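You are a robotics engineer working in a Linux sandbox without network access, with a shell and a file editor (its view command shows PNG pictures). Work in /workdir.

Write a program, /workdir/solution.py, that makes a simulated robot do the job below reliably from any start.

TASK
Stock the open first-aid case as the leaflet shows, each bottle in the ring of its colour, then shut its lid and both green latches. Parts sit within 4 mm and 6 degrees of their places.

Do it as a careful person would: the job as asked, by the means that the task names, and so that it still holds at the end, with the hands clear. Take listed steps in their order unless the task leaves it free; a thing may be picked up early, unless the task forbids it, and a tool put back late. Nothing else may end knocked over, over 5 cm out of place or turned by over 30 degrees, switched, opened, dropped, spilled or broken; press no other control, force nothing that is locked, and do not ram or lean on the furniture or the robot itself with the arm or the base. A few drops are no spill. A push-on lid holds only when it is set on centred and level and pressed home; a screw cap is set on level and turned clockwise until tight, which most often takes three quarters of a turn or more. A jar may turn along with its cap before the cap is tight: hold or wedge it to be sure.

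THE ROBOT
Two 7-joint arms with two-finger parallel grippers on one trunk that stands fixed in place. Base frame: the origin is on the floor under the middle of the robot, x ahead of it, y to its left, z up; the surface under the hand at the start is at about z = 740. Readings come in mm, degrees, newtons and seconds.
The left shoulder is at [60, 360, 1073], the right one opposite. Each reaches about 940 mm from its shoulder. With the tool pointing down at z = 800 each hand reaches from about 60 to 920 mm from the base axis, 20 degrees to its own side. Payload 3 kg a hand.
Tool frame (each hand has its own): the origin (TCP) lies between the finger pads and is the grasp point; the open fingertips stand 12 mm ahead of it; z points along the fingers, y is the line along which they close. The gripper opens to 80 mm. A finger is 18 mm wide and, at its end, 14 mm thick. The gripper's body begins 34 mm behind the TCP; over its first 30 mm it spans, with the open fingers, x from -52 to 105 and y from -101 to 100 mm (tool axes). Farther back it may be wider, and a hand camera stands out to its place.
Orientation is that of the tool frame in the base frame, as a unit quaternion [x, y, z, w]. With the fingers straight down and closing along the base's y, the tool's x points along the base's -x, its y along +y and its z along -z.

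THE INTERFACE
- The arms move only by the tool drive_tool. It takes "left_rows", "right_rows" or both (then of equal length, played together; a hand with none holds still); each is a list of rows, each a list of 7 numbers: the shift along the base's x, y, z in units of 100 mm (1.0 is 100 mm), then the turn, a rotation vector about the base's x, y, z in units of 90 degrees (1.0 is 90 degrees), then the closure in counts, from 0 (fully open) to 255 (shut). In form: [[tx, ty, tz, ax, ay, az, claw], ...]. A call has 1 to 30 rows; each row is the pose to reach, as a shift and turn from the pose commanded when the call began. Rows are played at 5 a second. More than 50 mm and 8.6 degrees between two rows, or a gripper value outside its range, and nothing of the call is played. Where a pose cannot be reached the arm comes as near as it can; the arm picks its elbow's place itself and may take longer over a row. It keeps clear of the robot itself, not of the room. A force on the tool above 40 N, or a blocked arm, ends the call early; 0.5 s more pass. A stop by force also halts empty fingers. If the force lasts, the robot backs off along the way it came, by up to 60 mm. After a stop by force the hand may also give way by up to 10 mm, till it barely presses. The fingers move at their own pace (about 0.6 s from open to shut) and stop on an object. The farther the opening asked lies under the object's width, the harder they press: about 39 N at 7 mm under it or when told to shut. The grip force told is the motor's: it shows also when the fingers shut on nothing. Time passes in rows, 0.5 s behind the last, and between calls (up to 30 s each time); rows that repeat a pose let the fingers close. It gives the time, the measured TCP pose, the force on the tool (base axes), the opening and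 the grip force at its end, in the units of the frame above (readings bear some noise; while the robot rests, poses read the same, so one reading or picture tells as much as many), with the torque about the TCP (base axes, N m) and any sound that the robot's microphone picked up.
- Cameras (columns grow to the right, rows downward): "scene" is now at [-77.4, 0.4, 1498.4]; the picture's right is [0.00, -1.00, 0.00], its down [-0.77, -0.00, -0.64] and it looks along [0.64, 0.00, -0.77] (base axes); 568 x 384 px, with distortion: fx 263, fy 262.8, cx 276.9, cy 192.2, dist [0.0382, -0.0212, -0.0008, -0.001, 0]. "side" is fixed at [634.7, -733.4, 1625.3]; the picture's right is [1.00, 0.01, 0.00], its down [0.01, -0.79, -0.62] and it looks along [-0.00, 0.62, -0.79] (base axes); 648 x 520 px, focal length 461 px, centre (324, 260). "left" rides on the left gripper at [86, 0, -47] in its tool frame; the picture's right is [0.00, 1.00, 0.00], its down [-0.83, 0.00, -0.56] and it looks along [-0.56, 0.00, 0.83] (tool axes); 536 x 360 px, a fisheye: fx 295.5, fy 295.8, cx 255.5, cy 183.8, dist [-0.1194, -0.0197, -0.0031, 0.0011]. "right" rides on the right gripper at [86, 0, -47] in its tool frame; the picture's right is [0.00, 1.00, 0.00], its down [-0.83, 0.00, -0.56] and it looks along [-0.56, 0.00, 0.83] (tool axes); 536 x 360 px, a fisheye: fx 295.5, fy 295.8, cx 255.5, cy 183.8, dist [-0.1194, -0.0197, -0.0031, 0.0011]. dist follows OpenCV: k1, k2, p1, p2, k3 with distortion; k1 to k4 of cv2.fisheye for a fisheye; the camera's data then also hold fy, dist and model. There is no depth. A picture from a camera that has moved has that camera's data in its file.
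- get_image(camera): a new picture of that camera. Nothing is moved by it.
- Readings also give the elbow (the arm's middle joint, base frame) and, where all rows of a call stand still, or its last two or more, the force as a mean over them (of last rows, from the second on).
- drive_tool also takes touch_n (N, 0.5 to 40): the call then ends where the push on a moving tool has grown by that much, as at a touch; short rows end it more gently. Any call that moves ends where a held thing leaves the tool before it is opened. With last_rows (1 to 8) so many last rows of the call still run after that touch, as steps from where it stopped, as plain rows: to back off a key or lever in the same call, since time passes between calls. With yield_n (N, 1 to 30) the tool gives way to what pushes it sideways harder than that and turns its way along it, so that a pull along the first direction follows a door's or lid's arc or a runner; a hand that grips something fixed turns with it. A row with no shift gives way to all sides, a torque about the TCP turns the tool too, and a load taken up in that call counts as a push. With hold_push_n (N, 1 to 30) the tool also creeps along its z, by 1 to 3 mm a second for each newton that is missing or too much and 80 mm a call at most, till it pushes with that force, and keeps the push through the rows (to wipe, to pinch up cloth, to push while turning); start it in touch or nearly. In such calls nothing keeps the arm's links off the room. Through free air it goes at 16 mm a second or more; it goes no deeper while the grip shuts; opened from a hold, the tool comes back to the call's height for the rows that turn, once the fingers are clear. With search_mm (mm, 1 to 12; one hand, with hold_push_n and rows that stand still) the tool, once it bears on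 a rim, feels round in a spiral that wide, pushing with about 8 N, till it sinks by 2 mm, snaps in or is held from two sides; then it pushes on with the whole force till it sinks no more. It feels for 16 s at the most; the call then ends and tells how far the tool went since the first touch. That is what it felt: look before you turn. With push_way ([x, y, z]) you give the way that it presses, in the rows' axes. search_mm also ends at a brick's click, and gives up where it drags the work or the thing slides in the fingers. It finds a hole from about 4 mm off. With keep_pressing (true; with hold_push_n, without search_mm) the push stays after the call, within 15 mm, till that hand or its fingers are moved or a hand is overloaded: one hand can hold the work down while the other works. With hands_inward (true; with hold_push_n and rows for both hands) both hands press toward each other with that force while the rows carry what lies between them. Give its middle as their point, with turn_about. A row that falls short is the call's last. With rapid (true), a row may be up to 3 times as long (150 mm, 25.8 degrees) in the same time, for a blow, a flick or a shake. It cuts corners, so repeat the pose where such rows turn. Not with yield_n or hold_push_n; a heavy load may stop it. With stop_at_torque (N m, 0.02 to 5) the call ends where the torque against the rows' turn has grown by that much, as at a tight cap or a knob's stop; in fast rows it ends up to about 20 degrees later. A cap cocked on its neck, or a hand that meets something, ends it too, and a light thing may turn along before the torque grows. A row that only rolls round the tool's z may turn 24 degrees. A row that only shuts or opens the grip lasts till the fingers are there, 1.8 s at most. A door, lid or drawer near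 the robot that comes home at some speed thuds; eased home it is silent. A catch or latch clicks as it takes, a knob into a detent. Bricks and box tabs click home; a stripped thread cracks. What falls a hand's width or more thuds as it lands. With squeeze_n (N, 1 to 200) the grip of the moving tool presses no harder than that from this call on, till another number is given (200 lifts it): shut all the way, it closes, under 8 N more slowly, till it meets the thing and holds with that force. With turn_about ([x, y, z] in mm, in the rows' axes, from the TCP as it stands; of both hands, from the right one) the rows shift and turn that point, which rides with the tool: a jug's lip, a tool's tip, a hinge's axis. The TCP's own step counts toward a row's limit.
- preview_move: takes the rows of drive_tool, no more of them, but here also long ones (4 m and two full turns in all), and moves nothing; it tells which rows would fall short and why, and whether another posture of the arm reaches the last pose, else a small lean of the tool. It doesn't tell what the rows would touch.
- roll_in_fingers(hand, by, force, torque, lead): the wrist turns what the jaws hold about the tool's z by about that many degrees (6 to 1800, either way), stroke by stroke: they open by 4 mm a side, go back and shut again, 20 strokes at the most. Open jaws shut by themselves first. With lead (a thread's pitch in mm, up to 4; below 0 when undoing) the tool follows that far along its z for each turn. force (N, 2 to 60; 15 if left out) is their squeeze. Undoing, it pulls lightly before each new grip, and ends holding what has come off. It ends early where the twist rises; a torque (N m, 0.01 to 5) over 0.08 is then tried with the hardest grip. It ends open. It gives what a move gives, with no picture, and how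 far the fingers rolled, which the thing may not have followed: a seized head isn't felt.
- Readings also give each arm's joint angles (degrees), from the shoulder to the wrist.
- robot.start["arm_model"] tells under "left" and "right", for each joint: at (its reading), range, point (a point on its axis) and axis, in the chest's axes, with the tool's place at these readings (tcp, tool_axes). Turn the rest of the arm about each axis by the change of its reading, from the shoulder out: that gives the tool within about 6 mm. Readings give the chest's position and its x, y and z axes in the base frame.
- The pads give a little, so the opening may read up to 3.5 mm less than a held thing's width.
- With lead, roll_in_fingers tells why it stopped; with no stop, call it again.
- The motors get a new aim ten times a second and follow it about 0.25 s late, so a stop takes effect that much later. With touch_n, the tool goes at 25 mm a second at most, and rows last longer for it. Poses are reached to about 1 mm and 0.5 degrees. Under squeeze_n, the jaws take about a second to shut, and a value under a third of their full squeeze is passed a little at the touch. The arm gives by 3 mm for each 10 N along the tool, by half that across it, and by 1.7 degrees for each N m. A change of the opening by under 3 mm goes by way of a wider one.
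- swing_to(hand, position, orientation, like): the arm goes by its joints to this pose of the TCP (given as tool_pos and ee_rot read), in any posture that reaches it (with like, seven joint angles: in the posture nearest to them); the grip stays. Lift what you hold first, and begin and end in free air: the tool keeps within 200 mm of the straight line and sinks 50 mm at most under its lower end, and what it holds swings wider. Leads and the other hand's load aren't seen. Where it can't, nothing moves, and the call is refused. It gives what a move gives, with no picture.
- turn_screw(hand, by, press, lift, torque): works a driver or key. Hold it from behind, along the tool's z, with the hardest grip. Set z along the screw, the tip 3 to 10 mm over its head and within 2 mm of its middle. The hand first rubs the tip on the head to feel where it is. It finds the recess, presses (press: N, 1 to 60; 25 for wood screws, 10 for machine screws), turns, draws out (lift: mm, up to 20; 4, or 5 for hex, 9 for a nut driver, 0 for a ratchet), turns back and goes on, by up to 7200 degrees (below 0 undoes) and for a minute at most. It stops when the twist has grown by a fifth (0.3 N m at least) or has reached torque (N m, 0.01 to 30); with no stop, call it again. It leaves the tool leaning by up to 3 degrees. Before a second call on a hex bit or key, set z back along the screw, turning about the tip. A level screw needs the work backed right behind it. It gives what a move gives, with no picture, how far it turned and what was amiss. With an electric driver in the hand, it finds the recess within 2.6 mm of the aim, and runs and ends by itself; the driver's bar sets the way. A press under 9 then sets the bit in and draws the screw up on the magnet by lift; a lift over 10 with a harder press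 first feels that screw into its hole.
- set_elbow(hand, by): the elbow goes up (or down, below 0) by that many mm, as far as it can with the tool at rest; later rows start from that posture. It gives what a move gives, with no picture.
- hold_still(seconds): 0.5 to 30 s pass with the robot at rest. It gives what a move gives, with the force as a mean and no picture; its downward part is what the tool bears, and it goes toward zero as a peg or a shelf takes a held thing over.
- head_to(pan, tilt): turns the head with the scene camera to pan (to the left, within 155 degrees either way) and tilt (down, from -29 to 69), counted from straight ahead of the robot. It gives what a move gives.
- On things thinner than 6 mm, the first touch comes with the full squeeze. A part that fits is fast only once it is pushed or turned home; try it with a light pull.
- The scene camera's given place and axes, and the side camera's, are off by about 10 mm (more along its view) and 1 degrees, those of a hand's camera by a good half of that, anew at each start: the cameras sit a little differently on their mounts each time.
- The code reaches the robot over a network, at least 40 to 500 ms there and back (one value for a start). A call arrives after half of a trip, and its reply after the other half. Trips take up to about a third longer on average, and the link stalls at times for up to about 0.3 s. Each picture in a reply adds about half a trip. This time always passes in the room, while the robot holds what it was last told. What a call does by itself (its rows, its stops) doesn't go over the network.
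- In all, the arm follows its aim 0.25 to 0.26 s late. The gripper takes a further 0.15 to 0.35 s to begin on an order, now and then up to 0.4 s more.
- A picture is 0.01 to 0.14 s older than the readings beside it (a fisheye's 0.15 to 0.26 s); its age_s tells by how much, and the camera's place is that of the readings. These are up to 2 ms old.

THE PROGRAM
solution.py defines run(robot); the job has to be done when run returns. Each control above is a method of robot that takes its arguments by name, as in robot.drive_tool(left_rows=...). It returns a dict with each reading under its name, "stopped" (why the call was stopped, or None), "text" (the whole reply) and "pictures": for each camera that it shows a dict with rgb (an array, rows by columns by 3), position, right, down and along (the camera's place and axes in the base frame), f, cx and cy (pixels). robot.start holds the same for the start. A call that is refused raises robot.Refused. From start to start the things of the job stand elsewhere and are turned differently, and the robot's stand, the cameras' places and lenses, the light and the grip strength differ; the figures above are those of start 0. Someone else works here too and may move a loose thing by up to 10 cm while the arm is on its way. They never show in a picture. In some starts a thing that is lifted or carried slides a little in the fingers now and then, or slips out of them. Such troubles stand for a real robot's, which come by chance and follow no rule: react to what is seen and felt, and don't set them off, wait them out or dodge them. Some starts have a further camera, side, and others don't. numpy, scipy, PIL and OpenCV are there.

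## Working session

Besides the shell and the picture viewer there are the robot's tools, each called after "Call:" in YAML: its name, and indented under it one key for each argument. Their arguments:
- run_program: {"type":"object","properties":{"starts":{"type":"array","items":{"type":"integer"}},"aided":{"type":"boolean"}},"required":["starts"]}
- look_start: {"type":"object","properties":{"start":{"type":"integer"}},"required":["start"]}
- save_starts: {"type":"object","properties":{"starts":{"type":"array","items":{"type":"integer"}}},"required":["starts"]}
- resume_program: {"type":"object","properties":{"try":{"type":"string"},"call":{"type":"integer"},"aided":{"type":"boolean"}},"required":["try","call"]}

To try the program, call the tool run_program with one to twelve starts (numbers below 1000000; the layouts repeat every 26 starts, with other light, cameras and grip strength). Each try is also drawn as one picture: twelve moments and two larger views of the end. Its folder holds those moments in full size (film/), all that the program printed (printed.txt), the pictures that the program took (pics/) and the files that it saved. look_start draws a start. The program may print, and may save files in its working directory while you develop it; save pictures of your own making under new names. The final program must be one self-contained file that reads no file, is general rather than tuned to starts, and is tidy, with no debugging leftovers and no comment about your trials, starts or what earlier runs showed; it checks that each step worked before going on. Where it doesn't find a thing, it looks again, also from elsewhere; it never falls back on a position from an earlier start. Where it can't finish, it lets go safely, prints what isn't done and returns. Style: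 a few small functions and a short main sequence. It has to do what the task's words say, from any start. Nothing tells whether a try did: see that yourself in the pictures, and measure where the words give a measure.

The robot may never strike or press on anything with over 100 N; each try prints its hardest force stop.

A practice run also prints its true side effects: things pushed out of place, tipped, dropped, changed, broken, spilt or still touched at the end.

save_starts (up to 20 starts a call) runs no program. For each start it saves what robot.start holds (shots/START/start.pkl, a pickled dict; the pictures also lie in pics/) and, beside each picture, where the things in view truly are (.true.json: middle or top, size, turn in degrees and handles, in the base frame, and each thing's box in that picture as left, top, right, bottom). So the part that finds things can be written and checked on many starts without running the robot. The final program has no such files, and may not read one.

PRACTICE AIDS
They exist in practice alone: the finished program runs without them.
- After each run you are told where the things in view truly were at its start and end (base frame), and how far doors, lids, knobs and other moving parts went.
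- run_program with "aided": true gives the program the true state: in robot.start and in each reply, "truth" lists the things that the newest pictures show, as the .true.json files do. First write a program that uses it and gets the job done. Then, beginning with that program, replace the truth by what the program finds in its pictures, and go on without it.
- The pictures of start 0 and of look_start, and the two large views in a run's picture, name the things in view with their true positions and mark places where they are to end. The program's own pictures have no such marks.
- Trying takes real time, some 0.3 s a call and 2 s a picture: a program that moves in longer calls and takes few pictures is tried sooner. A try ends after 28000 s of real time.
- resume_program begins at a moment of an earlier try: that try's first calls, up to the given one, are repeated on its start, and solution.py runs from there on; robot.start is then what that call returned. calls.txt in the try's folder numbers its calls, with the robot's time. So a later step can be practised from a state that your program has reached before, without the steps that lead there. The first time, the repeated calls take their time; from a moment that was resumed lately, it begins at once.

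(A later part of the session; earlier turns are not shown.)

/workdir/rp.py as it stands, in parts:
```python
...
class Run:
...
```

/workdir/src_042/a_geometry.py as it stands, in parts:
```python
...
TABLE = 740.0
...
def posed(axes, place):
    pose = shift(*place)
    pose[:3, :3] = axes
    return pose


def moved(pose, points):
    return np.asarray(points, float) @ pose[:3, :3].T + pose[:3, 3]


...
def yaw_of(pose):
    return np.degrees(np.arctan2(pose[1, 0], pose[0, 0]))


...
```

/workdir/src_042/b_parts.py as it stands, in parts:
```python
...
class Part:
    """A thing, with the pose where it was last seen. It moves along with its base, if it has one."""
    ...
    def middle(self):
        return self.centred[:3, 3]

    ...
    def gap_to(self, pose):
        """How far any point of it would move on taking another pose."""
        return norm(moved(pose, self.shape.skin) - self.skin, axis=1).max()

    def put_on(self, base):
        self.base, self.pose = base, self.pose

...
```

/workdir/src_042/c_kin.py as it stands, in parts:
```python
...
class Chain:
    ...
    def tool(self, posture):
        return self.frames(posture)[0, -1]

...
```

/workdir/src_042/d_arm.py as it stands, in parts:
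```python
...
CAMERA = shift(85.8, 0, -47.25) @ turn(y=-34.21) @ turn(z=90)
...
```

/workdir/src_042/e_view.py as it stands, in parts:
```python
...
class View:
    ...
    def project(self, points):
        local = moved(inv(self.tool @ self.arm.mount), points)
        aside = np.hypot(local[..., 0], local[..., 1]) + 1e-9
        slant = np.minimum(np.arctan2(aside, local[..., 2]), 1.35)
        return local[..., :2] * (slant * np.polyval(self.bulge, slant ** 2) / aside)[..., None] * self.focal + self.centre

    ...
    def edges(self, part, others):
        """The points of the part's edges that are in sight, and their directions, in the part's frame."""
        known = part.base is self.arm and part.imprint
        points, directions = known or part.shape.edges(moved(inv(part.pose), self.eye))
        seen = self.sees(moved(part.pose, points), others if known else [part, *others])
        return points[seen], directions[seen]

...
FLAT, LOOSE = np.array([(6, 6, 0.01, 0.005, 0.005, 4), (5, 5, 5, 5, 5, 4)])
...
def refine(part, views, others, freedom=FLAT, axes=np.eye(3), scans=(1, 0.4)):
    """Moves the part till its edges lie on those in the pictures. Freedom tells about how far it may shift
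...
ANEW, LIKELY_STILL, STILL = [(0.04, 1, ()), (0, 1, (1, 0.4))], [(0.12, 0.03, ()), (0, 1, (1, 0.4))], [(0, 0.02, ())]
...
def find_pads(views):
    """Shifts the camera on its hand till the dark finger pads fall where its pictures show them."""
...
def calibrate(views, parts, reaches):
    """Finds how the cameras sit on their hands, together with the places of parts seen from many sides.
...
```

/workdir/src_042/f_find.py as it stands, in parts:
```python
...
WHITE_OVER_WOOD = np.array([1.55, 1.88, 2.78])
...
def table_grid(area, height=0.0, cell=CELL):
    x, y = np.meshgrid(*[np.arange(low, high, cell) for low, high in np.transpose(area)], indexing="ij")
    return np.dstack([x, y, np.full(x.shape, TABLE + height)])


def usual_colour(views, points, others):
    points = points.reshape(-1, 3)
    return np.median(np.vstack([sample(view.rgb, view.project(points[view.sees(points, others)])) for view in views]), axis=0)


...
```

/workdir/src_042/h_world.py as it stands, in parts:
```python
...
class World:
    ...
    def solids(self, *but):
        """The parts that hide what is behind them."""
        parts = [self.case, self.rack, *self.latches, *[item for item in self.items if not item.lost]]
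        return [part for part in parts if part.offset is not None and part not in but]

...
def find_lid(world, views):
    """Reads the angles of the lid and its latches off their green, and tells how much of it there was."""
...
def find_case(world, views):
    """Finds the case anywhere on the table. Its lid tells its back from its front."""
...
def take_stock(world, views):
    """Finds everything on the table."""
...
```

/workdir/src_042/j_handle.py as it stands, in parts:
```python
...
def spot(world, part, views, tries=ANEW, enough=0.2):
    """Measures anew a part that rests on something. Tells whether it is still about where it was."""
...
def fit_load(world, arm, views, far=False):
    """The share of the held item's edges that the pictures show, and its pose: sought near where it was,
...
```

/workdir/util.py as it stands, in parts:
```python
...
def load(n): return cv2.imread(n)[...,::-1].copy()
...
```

View /workdir/v1.png

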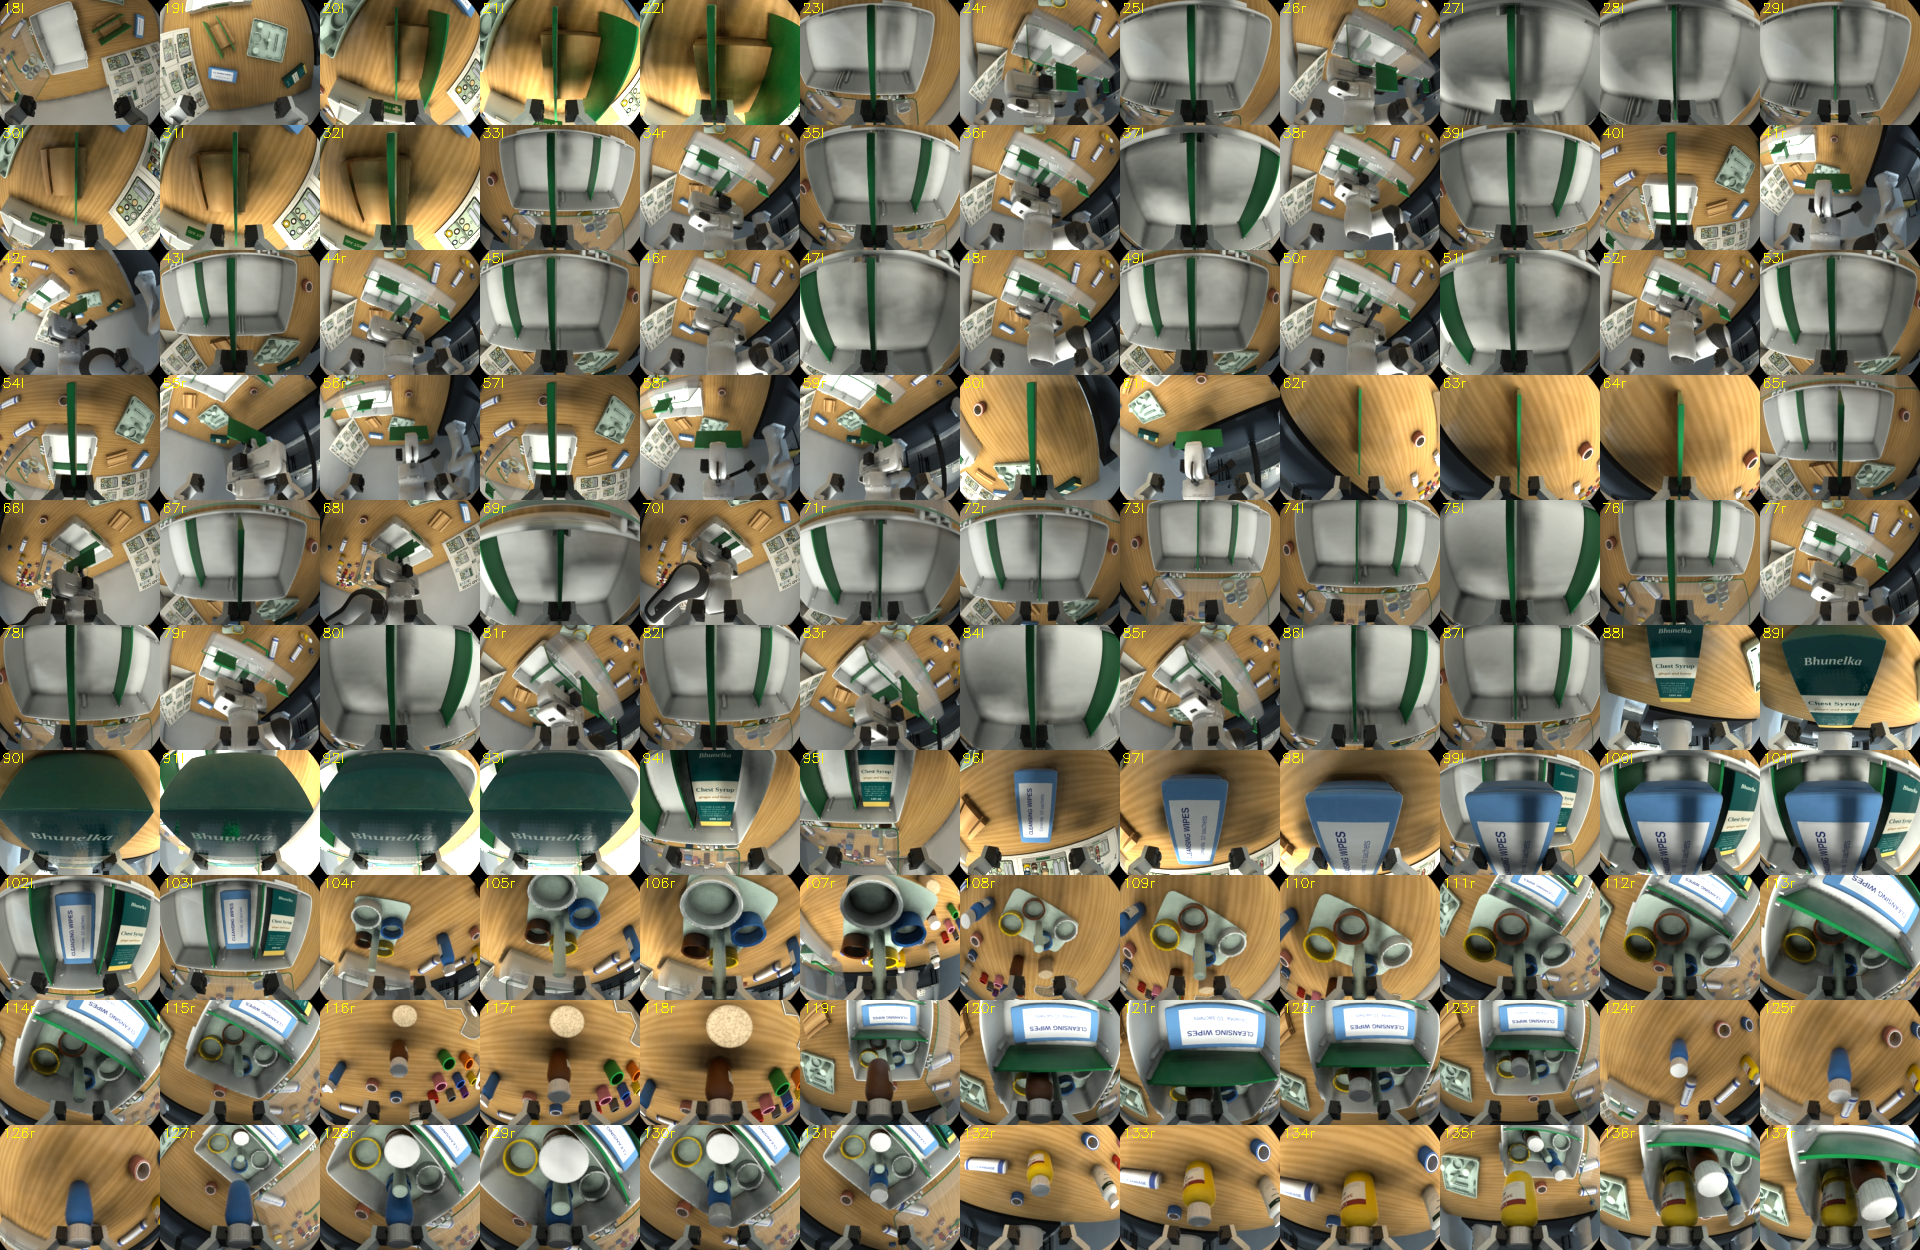

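```bash
cd /workdir && cat > replay.py <<'E'
"offline world from a tidy run's pictures"
from rp import *
import json,dev
class Tidy:
    def __init__(s,run,like='041_start125'):
        s.r=Run(like);s.w=w=s.r.w;s.fs=sorted(glob.glob(f'/workdir/runs/{run}/pics/*.png'),key=lambda f:int(f.split('/')[-1].split('_')[0]))
        V=[s.view(i) for i in range(20) if not s.fs[i].split('/')[-1].startswith('000')]
        for a in w.arms:
            own=[v for v in V[:2] if v.arm is a];a.white=usual_colour(own,table_grid([(300,-500),(900,500)],cell=15),[])*WHITE_OVER_WOOD;find_pads(own)
        find_case(w,V[:2])
        for a in w.arms:
            own=[v for v in V if v.arm is a];a.white=usual_colour(own,moved(w.case.pose,table_grid([(-110,-55),(110,55)],4-TABLE,8)),[w.case,w.lid]);find_pads(own)
        refine(w.case,V,[],FLAT*1.5);print(len(V),calibrate(V,[w.case],(8,6,5,4,3,3,2,2,1.5,1.5)));find_lid(w,V);w.case.lost=False;s.V=V
    def pic(s,i):
        f=s.fs[i];j=json.load(open(f[:-4]+'.json'));j['rgb']=cv2.imread(f)[...,::-1]
        return j,f.split('_')[-1][:-4],posed(np.transpose([j['right'],j['down'],j['along']]),j['position'])@inv(CAMERA)
    def view(s,i,width=80,other=None):
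        j,side,T=s.pic(i);a=s.r.arms[side]
        return s.r.view(dict(pic=j,side=side,pose=T,width=width,other=other or (a.other.chain.tool(a.other.parked),80)))
E
cat > t5.py <<'E'
from replay import *
dev.log=lambda *a:print('   ',a[0],a[1].name,*a[3:])
t=Tidy('042_start145');w=t.w;print(w.case.middle,yaw_of(w.case.pose));take_stock(w,t.V)
low,tall=w.items[:2];tall.base,tall.offset=w.case,tall.seat;L,R=w.arms
spot(w,w.case,[t.view(28,17),t.view(29,17)])
for i in (30,31): spot(w,low,[t.view(i,19)])
L.pose=t.view(32,3).tool;low.put_on(L);L.held=low;low.imprint=None;print('offset',low.offset)
ims=[]
for i in (33,35,37,43,45,47,49,51):
    v=t.view(i,3);L.pose=v.tool;L.width=2;print(i,'tool in case',moved(inv(w.case.pose),L.pose[:3,3]));spot(w,w.case,[v],LIKELY_STILL)
    s=t.view(i+1,80,(L.pose,3));known=w.case.pose;spot(w,w.case,[s],enough=0.12)
    if w.case.gap_to(known)<4: s.tool=known@inv(w.case.pose)@s.tool
    w.case.pose=known
    sh,pose=fit_load(w,L,[s],far=True);g=Part('g',low.shape,pose);print('   divider in case (by grip)',moved(inv(w.case.pose),low.middle),'(by side)',moved(inv(w.case.pose),g.middle))
    c=s.project(g.middle[None])[0].astype(int);im=cv2.resize(np.clip(s.rgb*1.5,0,255).astype(np.uint8),None,fx=2.5,fy=2.5,interpolation=cv2.INTER_CUBIC)
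    for p,col in ((g,(255,0,0)),(w.case,(255,255,0))):
        for q in s.project(moved(p.pose,s.edges(p,w.solids(low,p))[0])): cv2.circle(im,tuple(((q+.5)*2.5).astype(int)),0,col,-1)
    im=cv2.copyMakeBorder(im,200,200,230,230,0);ims.append(im[int(c[1]*2.5):,int(c[0]*2.5):][:400,:460])
cv2.imwrite('v1.png',np.vstack([np.hstack(ims[:3]),np.hstack(ims[3:6])])[...,::-1])
E
timeout 500 python t5.py
```

```text
16 0.52973527
[667.49  52.43 779.68] 174.94352628093847
    spot case 0.59347564102236 [-0.43 -0.13  0.   -0.   -0.    0.08]
    spot low divider 0.034527920987859624 [ 7.75  4.04  0.    0.   -0.   -0.06]
    spot low divider 0.03080776282472193 [14.92 -6.16  0.    0.    0.   -0.05]
offset [[ -1.     0.01  -0.    -0.15]
 [  0.01   1.    -0.   -49.96]
 [  0.    -0.    -1.    65.66]
 [  0.     0.     0.     1.  ]]
33 tool in case [ 33.42  -1.1  191.17]
    spot case 0.6472964478910885 [-0.03  0.22 -0.    0.   -0.    0.07]
    spot case 0.2907108333918771 [ 0.69 -0.18  0.    0.    0.   -0.1 ]
    load low divider 0.17156817385844475 0.4387576 [-1.72 -0.01 14.59 -0.04 -1.86  0.02]
   divider in case (by grip) [ 83.38  -0.56 146.5 ] (by side) [ 83.4    0.49 131.9 ]
35 tool in case [ 32.98  -0.38 144.35]
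    spot case 0.5830243091319524 [-0.01 -0.07  0.   -0.   -0.   -0.01]
    spot case 0.3086095477372171 [ 0.9  -0.76  0.    0.   -0.    0.14]
    load low divider 0.06431059464273031 0.4052018 [57.14 -0.02 73.58 -0.02  1.43  0.06]
   divider in case (by grip) [82.9   0.68 99.58] (by side) [ 82.9  -54.62  25.01]
37 tool in case [33.82 -0.25 74.15]
    spot case 0.36315719656868034 [ 0.03 -0.03  0.    0.    0.    0.03]
    spot case 0.31102900730916794 [ 1.05 -1.03  0.    0.    0.    0.21]
    load low divider 0.08456185069551836 0.08456185069551836 [-0.22 -0.01 -0.98 -0.   -0.57  0.01]
   divider in case (by grip) [83.39  1.68 29.  ] (by side) [83.41  1.66 29.98]
43 tool in case [ 33.34   0.19 189.63]
    spot case 0.46921469488616085 [-6.08  1.73 -0.   -0.    0.    2.56]
    spot case 0.3210141789443793 [ 0.76 -0.51 -0.   -0.   -0.   -0.15]
    load low divider 0.2673976183147512 0.6184955 [  55.21    0.06 -112.19   -0.14   -1.08    0.1 ]
   divider in case (by grip) [-23.02   2.74 145.22] (by side) [-19.96  57.01 258.02]
45 tool in case [ 34.58   3.5  145.31]
    spot case 0.4884465519536211 [-0.03 -0.25  0.    0.    0.   -0.03]
    spot case 0.3217848591675972 [ 0.35 -1.    0.   -0.    0.    0.48]
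    load low divider 0.1877103 0.52337074 [53.57 -0.01 20.33 -0.   56.93 -0.03]
   divider in case (by grip) [-15.82   3.77 101.06] (by side) [-16.03  40.21  71.67]
47 tool in case [34.57  3.91 79.43]
    spot case 0.3603240913084588 [-0.07  0.22  0.   -0.    0.    0.08]
    spot case 0.35403612151240044 [ 0.86 -1.91 -0.   -0.    0.   -0.35]
    load low divider 0.04431895492002608 0.08562702 [ 10.91   0.01 -18.85   0.02   7.38   0.04]
   divider in case (by grip) [-16.29   5.34  35.65] (by side) [-15.93  12.98  54.55]
49 tool in case [ 34.19   3.68 146.47]
    spot case 0.5801292689838945 [ 0.54 -4.52  0.    0.   -0.   -0.26]
    spot case 0.2907677568846722 [0.41 1.   0.   0.   0.   0.03]
    load low divider 0.19093238812913488 0.19093238812913488 [-2.11 -0.02  0.18 -0.02  0.62 -0.07]
   divider in case (by grip) [-15.87  -0.16 102.68] (by side) [-15.9   -2.49 102.45]
51 tool in case [34.45  0.01 71.05]
    spot case 0.43909950654245183 [0.06 0.01 0.   0.   0.   0.08]
    spot case 0.310070387275048 [ 0.56  1.53  0.    0.    0.   -0.19]
    load low divider 0.03298042243155319 0.03298042243155319 [ 0.01  0.   -0.07  0.    0.03  0.  ]
   divider in case (by grip) [-16.5    0.44  27.51] (by side) [-16.5    0.44  27.58]
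```

View /workdir/v1.png

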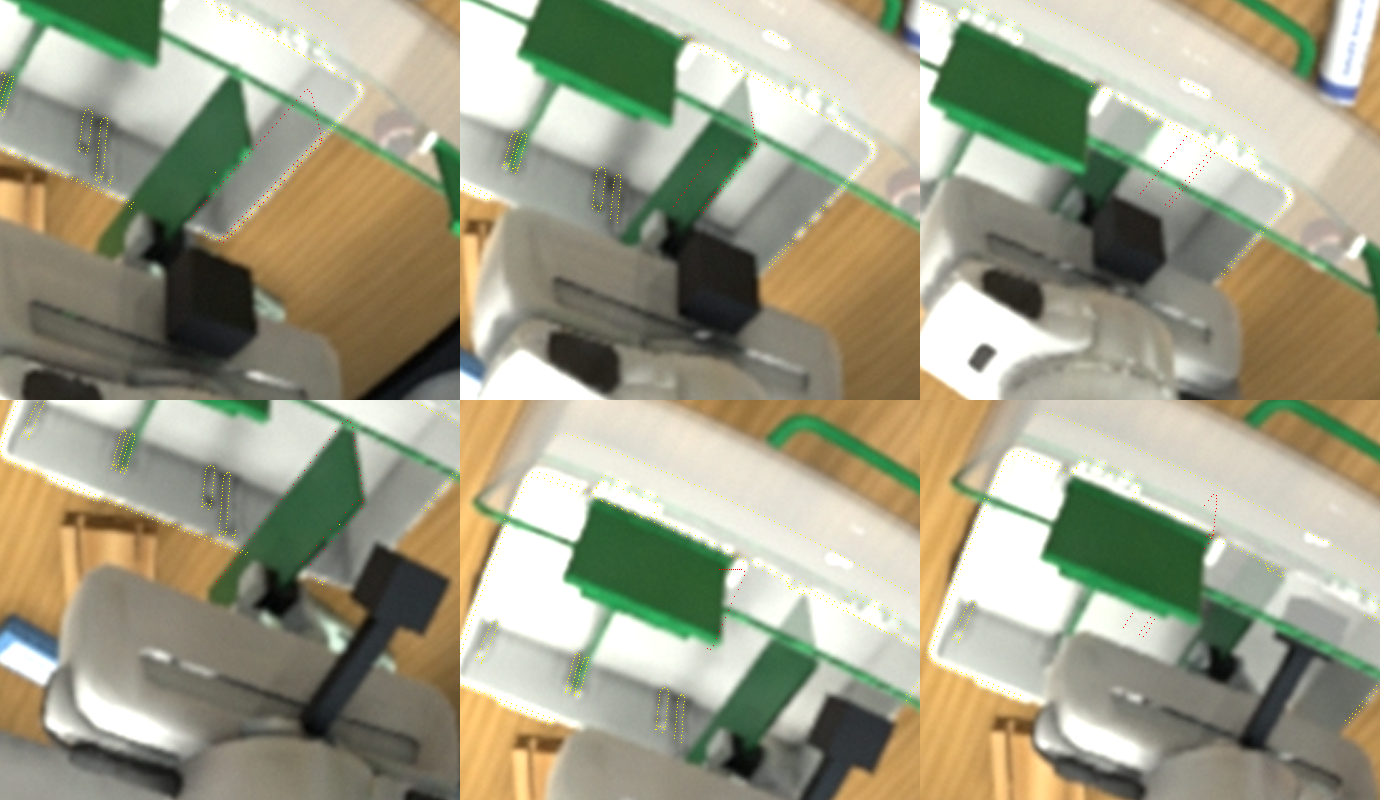

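```bash
cd /workdir && cmp solution.py tidy_042.py && echo same && wc -l solution.py && python lint.py; ls; ls runs 2>/dev/null | tail -20; cat t4.py; cat t5.py
```

```text
same
2704 solution.py
unused local proper_grips space
unused local direct_grips space
unused local guesses score
undefined []
longest [(37, 'leaflet_steps'), (30, 'locate'), (27, 'meet_the_case'), (24, 'case_stands'), (23, 'lower_lid'), (23, 'insert'), (23, 'guesses'), (23, 'calibrate')] maxline 150
35 # ---------------------------------------------------------------- poses
98 # ---------------------------------------------------------------- the parts
392 # ---------------------------------------------------------------- the arms' geometry
484 # ---------------------------------------------------------------- moving an arm
487 LINK_BALLS = np.array([                       # link, centre, radius; for the right arm
494 HAND_BOXES = np.array([                       # x, y and z ranges in the tool frame
710 # ---------------------------------------------------------------- measuring in pictures
766     def imprint(self, part, others):
908 # ---------------------------------------------------------------- finding things
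910 HUES = {                                      # logs of red / green, blue / green and brightness, and their spreads
1081 # ---------------------------------------------------------------- planning moves
1407 # ---------------------------------------------------------------- knowing where things are
1744 # ---------------------------------------------------------------- making way
1850 # ---------------------------------------------------------------- handling one item
1961     item.imprint, arm.held = view.imprint(item, world.solids(item)), item
2045         item.imprint = views and views[0].imprint(item, world.solids(item))
2064     item.imprint = views[0].imprint(item, world.solids(item)) if item.width >= 5 else None
2312 # ---------------------------------------------------------------- stocking the case
2527 # ---------------------------------------------------------------- shutting the case
2633 # ---------------------------------------------------------------- the job
2703         print("Stopped:", trouble)
2704     print("Not done: " + ", ".join(undone(world)) if undone(world) else "The case is stocked and latched.")
a.log
att.py
b.log
b1
b1.py
b1a.txt
b1b.txt
b2.py
b3.py
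base0.py
bench.py
build0.sh
cal.pkl
cal0.py
cal2.pkl
chk.py
col.pkl
data
det.py
det2.py
deta.pkl
deta.txt
detb.pkl
detb.txt
detc.pkl
dev.py
drops.py
drops0.pkl
e.py
e1.py
e10.py
e11.py
e2.py
e3.py
e4.py
e5.py
e6.py
e7.py
e8.py
e9.py
ed.py
ev.py
fa.txt
fb.txt
feas.py
feas2.py
feas3.py
feas4.py
final.py
final_try.py
fit2.py
fitm.py
geo.py
kin.py
lg.sh
lid_x.py
lint.py
mapv.py
mk.sh
mkres.py
o1.txt
o2.txt
pics
prof1.py
rend.py
replay.py
rk.py
rp.py
runs
s7.pkl
sheet.py
shots
sl.py
solution.py
src
src_042
src_bak1
src_bak2
src_bak3
src_bak4
src_bak5
src_bak6
src_bak7
src_bak8
src_bak9
st1.py
st2.py
start0
survey_x.py
t.py
t1.py
t10.py
t11.py
t12.py
t13.py
t14.py
t15.py
t16.py
t17.py
t18.py
t19.py
t2.py
t20.py
t21.py
t22.py
t23.py
t24.py
t25.py
t26.py
t27.py
t3.py
t4.py
t5.py
t6.py
t7.py
t8.py
t9.py
tidy_037.py
tidy_042.py
util.py
v
v1.png
v1.py
v2.py
v3.png
v3.py
v4.png
v5.png
x.py
x0.pkl
x1.pkl
x1.py
x2.py
x_rel.py
x_t.py
z_dev.py
041_start128
041_start129
041_start130
041_start131
041_start132
041_start133
041_start134
041_start147
042_start135
042_start136
042_start137
042_start138
042_start139
042_start140
042_start141
042_start142
042_start143
042_start144
042_start145
042_start150
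import glob,cv2,numpy as np,sys
d=f'runs/{sys.argv[1]}';fs=sorted(glob.glob(d+'/pics/*.png'),key=lambda f:int(f.split('/')[-1].split('_')[0]));sel=eval('fs['+sys.argv[2]+']');ims=[]
for f in sel:
    im=cv2.imread(f)[:,30:490];im=cv2.resize(im,(160,125),interpolation=cv2.INTER_AREA);im=cv2.convertScaleAbs(im,alpha=min(2.5,115/im.mean()));cv2.putText(im,f'{fs.index(f)}'+f.split('_')[-1][0],(2,12),0,.45,(0,255,255),1);ims.append(im)
while len(ims)%12: ims.append(ims[0]*0)
cv2.imwrite('v1.png',np.vstack([np.hstack(ims[i:i+12]) for i in range(0,len(ims),12)]))
from replay import *
dev.log=lambda *a:print('   ',a[0],a[1].name,*a[3:])
t=Tidy('042_start145');w=t.w;print(w.case.middle,yaw_of(w.case.pose));take_stock(w,t.V)
low,tall=w.items[:2];tall.base,tall.offset=w.case,tall.seat;L,R=w.arms
spot(w,w.case,[t.view(28,17),t.view(29,17)])
for i in (30,31): spot(w,low,[t.view(i,19)])
L.pose=t.view(32,3).tool;low.put_on(L);L.held=low;low.imprint=None;print('offset',low.offset)
ims=[]
for i in (33,35,37,43,45,47,49,51):
    v=t.view(i,3);L.pose=v.tool;L.width=2;print(i,'tool in case',moved(inv(w.case.pose),L.pose[:3,3]));spot(w,w.case,[v],LIKELY_STILL)
    s=t.view(i+1,80,(L.pose,3));known=w.case.pose;spot(w,w.case,[s],enough=0.12)
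    if w.case.gap_to(known)<4: s.tool=known@inv(w.case.pose)@s.tool
    w.case.pose=known
    sh,pose=fit_load(w,L,[s],far=True);g=Part('g',low.shape,pose);print('   divider in case (by grip)',moved(inv(w.case.pose),low.middle),'(by side)',moved(inv(w.case.pose),g.middle))
    c=s.project(g.middle[None])[0].astype(int);im=cv2.resize(np.clip(s.rgb*1.5,0,255).astype(np.uint8),None,fx=2.5,fy=2.5,interpolation=cv2.INTER_CUBIC)
    for p,col in ((g,(255,0,0)),(w.case,(255,255,0))):
        for q in s.project(moved(p.pose,s.edges(p,w.solids(low,p))[0])): cv2.circle(im,tuple(((q+.5)*2.5).astype(int)),0,col,-1)
    im=cv2.copyMakeBorder(im,200,200,230,230,0);ims.append(im[int(c[1]*2.5):,int(c[0]*2.5):][:400,:460])
cv2.imwrite('v1.png',np.vstack([np.hstack(ims[:3]),np.hstack(ims[3:6])])[...,::-1])
```

```bash
cd /workdir && ls runs/042_start136; head -c 1500 runs/042_start136/calls.txt; echo; for d in runs/042_*; do echo $d $(wc -l < $d/calls.txt) $(ls $d/pics/*.png | wc -l) "$(cat $d/printed.txt | head -3)"; tail -1 $d/calls.txt | cut -c1-100; done
```

```text
calls.txt
film
film.png
pics
printed.txt
solution.py
1 1.6 s drive_tool
2 3.0 s drive_tool
3 4.7 s swing_to
4 7.1 s swing_to
5 8.4 s hold_still
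6 8.8 s get_image
7 11.1 s swing_to
8 13.3 s swing_to
9 14.7 s hold_still
10 15.0 s get_image
11 23.8 s swing_to
12 25.2 s hold_still
13 25.5 s get_image
14 28.1 s swing_to
15 29.4 s hold_still
16 29.8 s get_image
17 33.2 s swing_to
18 34.5 s hold_still
19 34.9 s get_image
20 37.7 s swing_to
21 39.0 s hold_still
22 39.5 s get_image
23 42.0 s swing_to
24 43.4 s hold_still
25 43.8 s get_image
26 45.5 s swing_to
27 46.9 s hold_still
28 47.2 s get_image
29 50.0 s swing_to
30 51.4 s hold_still
31 51.7 s get_image
32 54.9 s swing_to
33 57.1 s swing_to
34 59.4 s swing_to
35 60.7 s hold_still
36 61.1 s get_image
37 63.8 s swing_to
38 65.1 s hold_still
39 65.4 s get_image
40 68.8 s swing_to
41 70.1 s hold_still
42 70.5 s get_image
43 73.2 s swing_to
44 74.6 s hold_still
45 74.9 s get_image
46 77.5 s swing_to
47 78.8 s hold_still
48 79.2 s get_image
49 81.1 s swing_to
50 82.4 s hold_still
51 82.8 s get_image
52 85.7 s swing_to
53 87.1 s hold_still
54 87.5 s get_image
55 118.2 s drive_tool
56 120.4 s swing_to
57 121.7 s drive_tool
58 123.0 s hold_still
59 123.3 s get_image
60 126.6 s drive_tool
61 127.9 s hold_still
62 128.3 s get_image
63 131.8 s drive_tool
64 133.8 s drive_tool
65 135.2 s hold_still
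66 135.5 s get_image
67 138.1 s drive_tool
68 139.9 s drive_tool
69 141.7 s drive_tool
70 146.0 s swing_to
71 147.3 s hold_still
72 147.6 s get_image
73 150.6 s swing_to
74 153.3 s swing_to
75 154.6 
runs/042_start135 1030 207 The case is stocked and latched.
1030 1803.2 s swing_to
runs/042_start136 1102 213 The case is stocked and latched.
1102 2312.6 s swing_to
runs/042_start137 965 194 The case is stocked and latched.
965 1749.3 s swing_to
runs/042_start138 869 178 The case is stocked and latched.
869 1575.7 s swing_to
runs/042_start139 1040 205 The case is stocked and latched.
1040 2138.2 s swing_to
runs/042_start140 955 194 The case is stocked and latched.
955 1596.2 s swing_to
runs/042_start141 928 195 The case is stocked and latched.
928 1548.6 s swing_to
runs/042_start142 912 188 The case is stocked and latched.
912 1846.5 s swing_to
runs/042_start143 871 180 The case is stocked and latched.
871 1714.3 s swing_to
runs/042_start144 968 192 The case is stocked and latched.
968 2000.5 s swing_to
runs/042_start145 1317 232 The case is stocked and latched.
1317 2422.0 s swing_to
runs/042_start150 881 182 The case is stocked and latched.
881 1845.7 s swing_to
```

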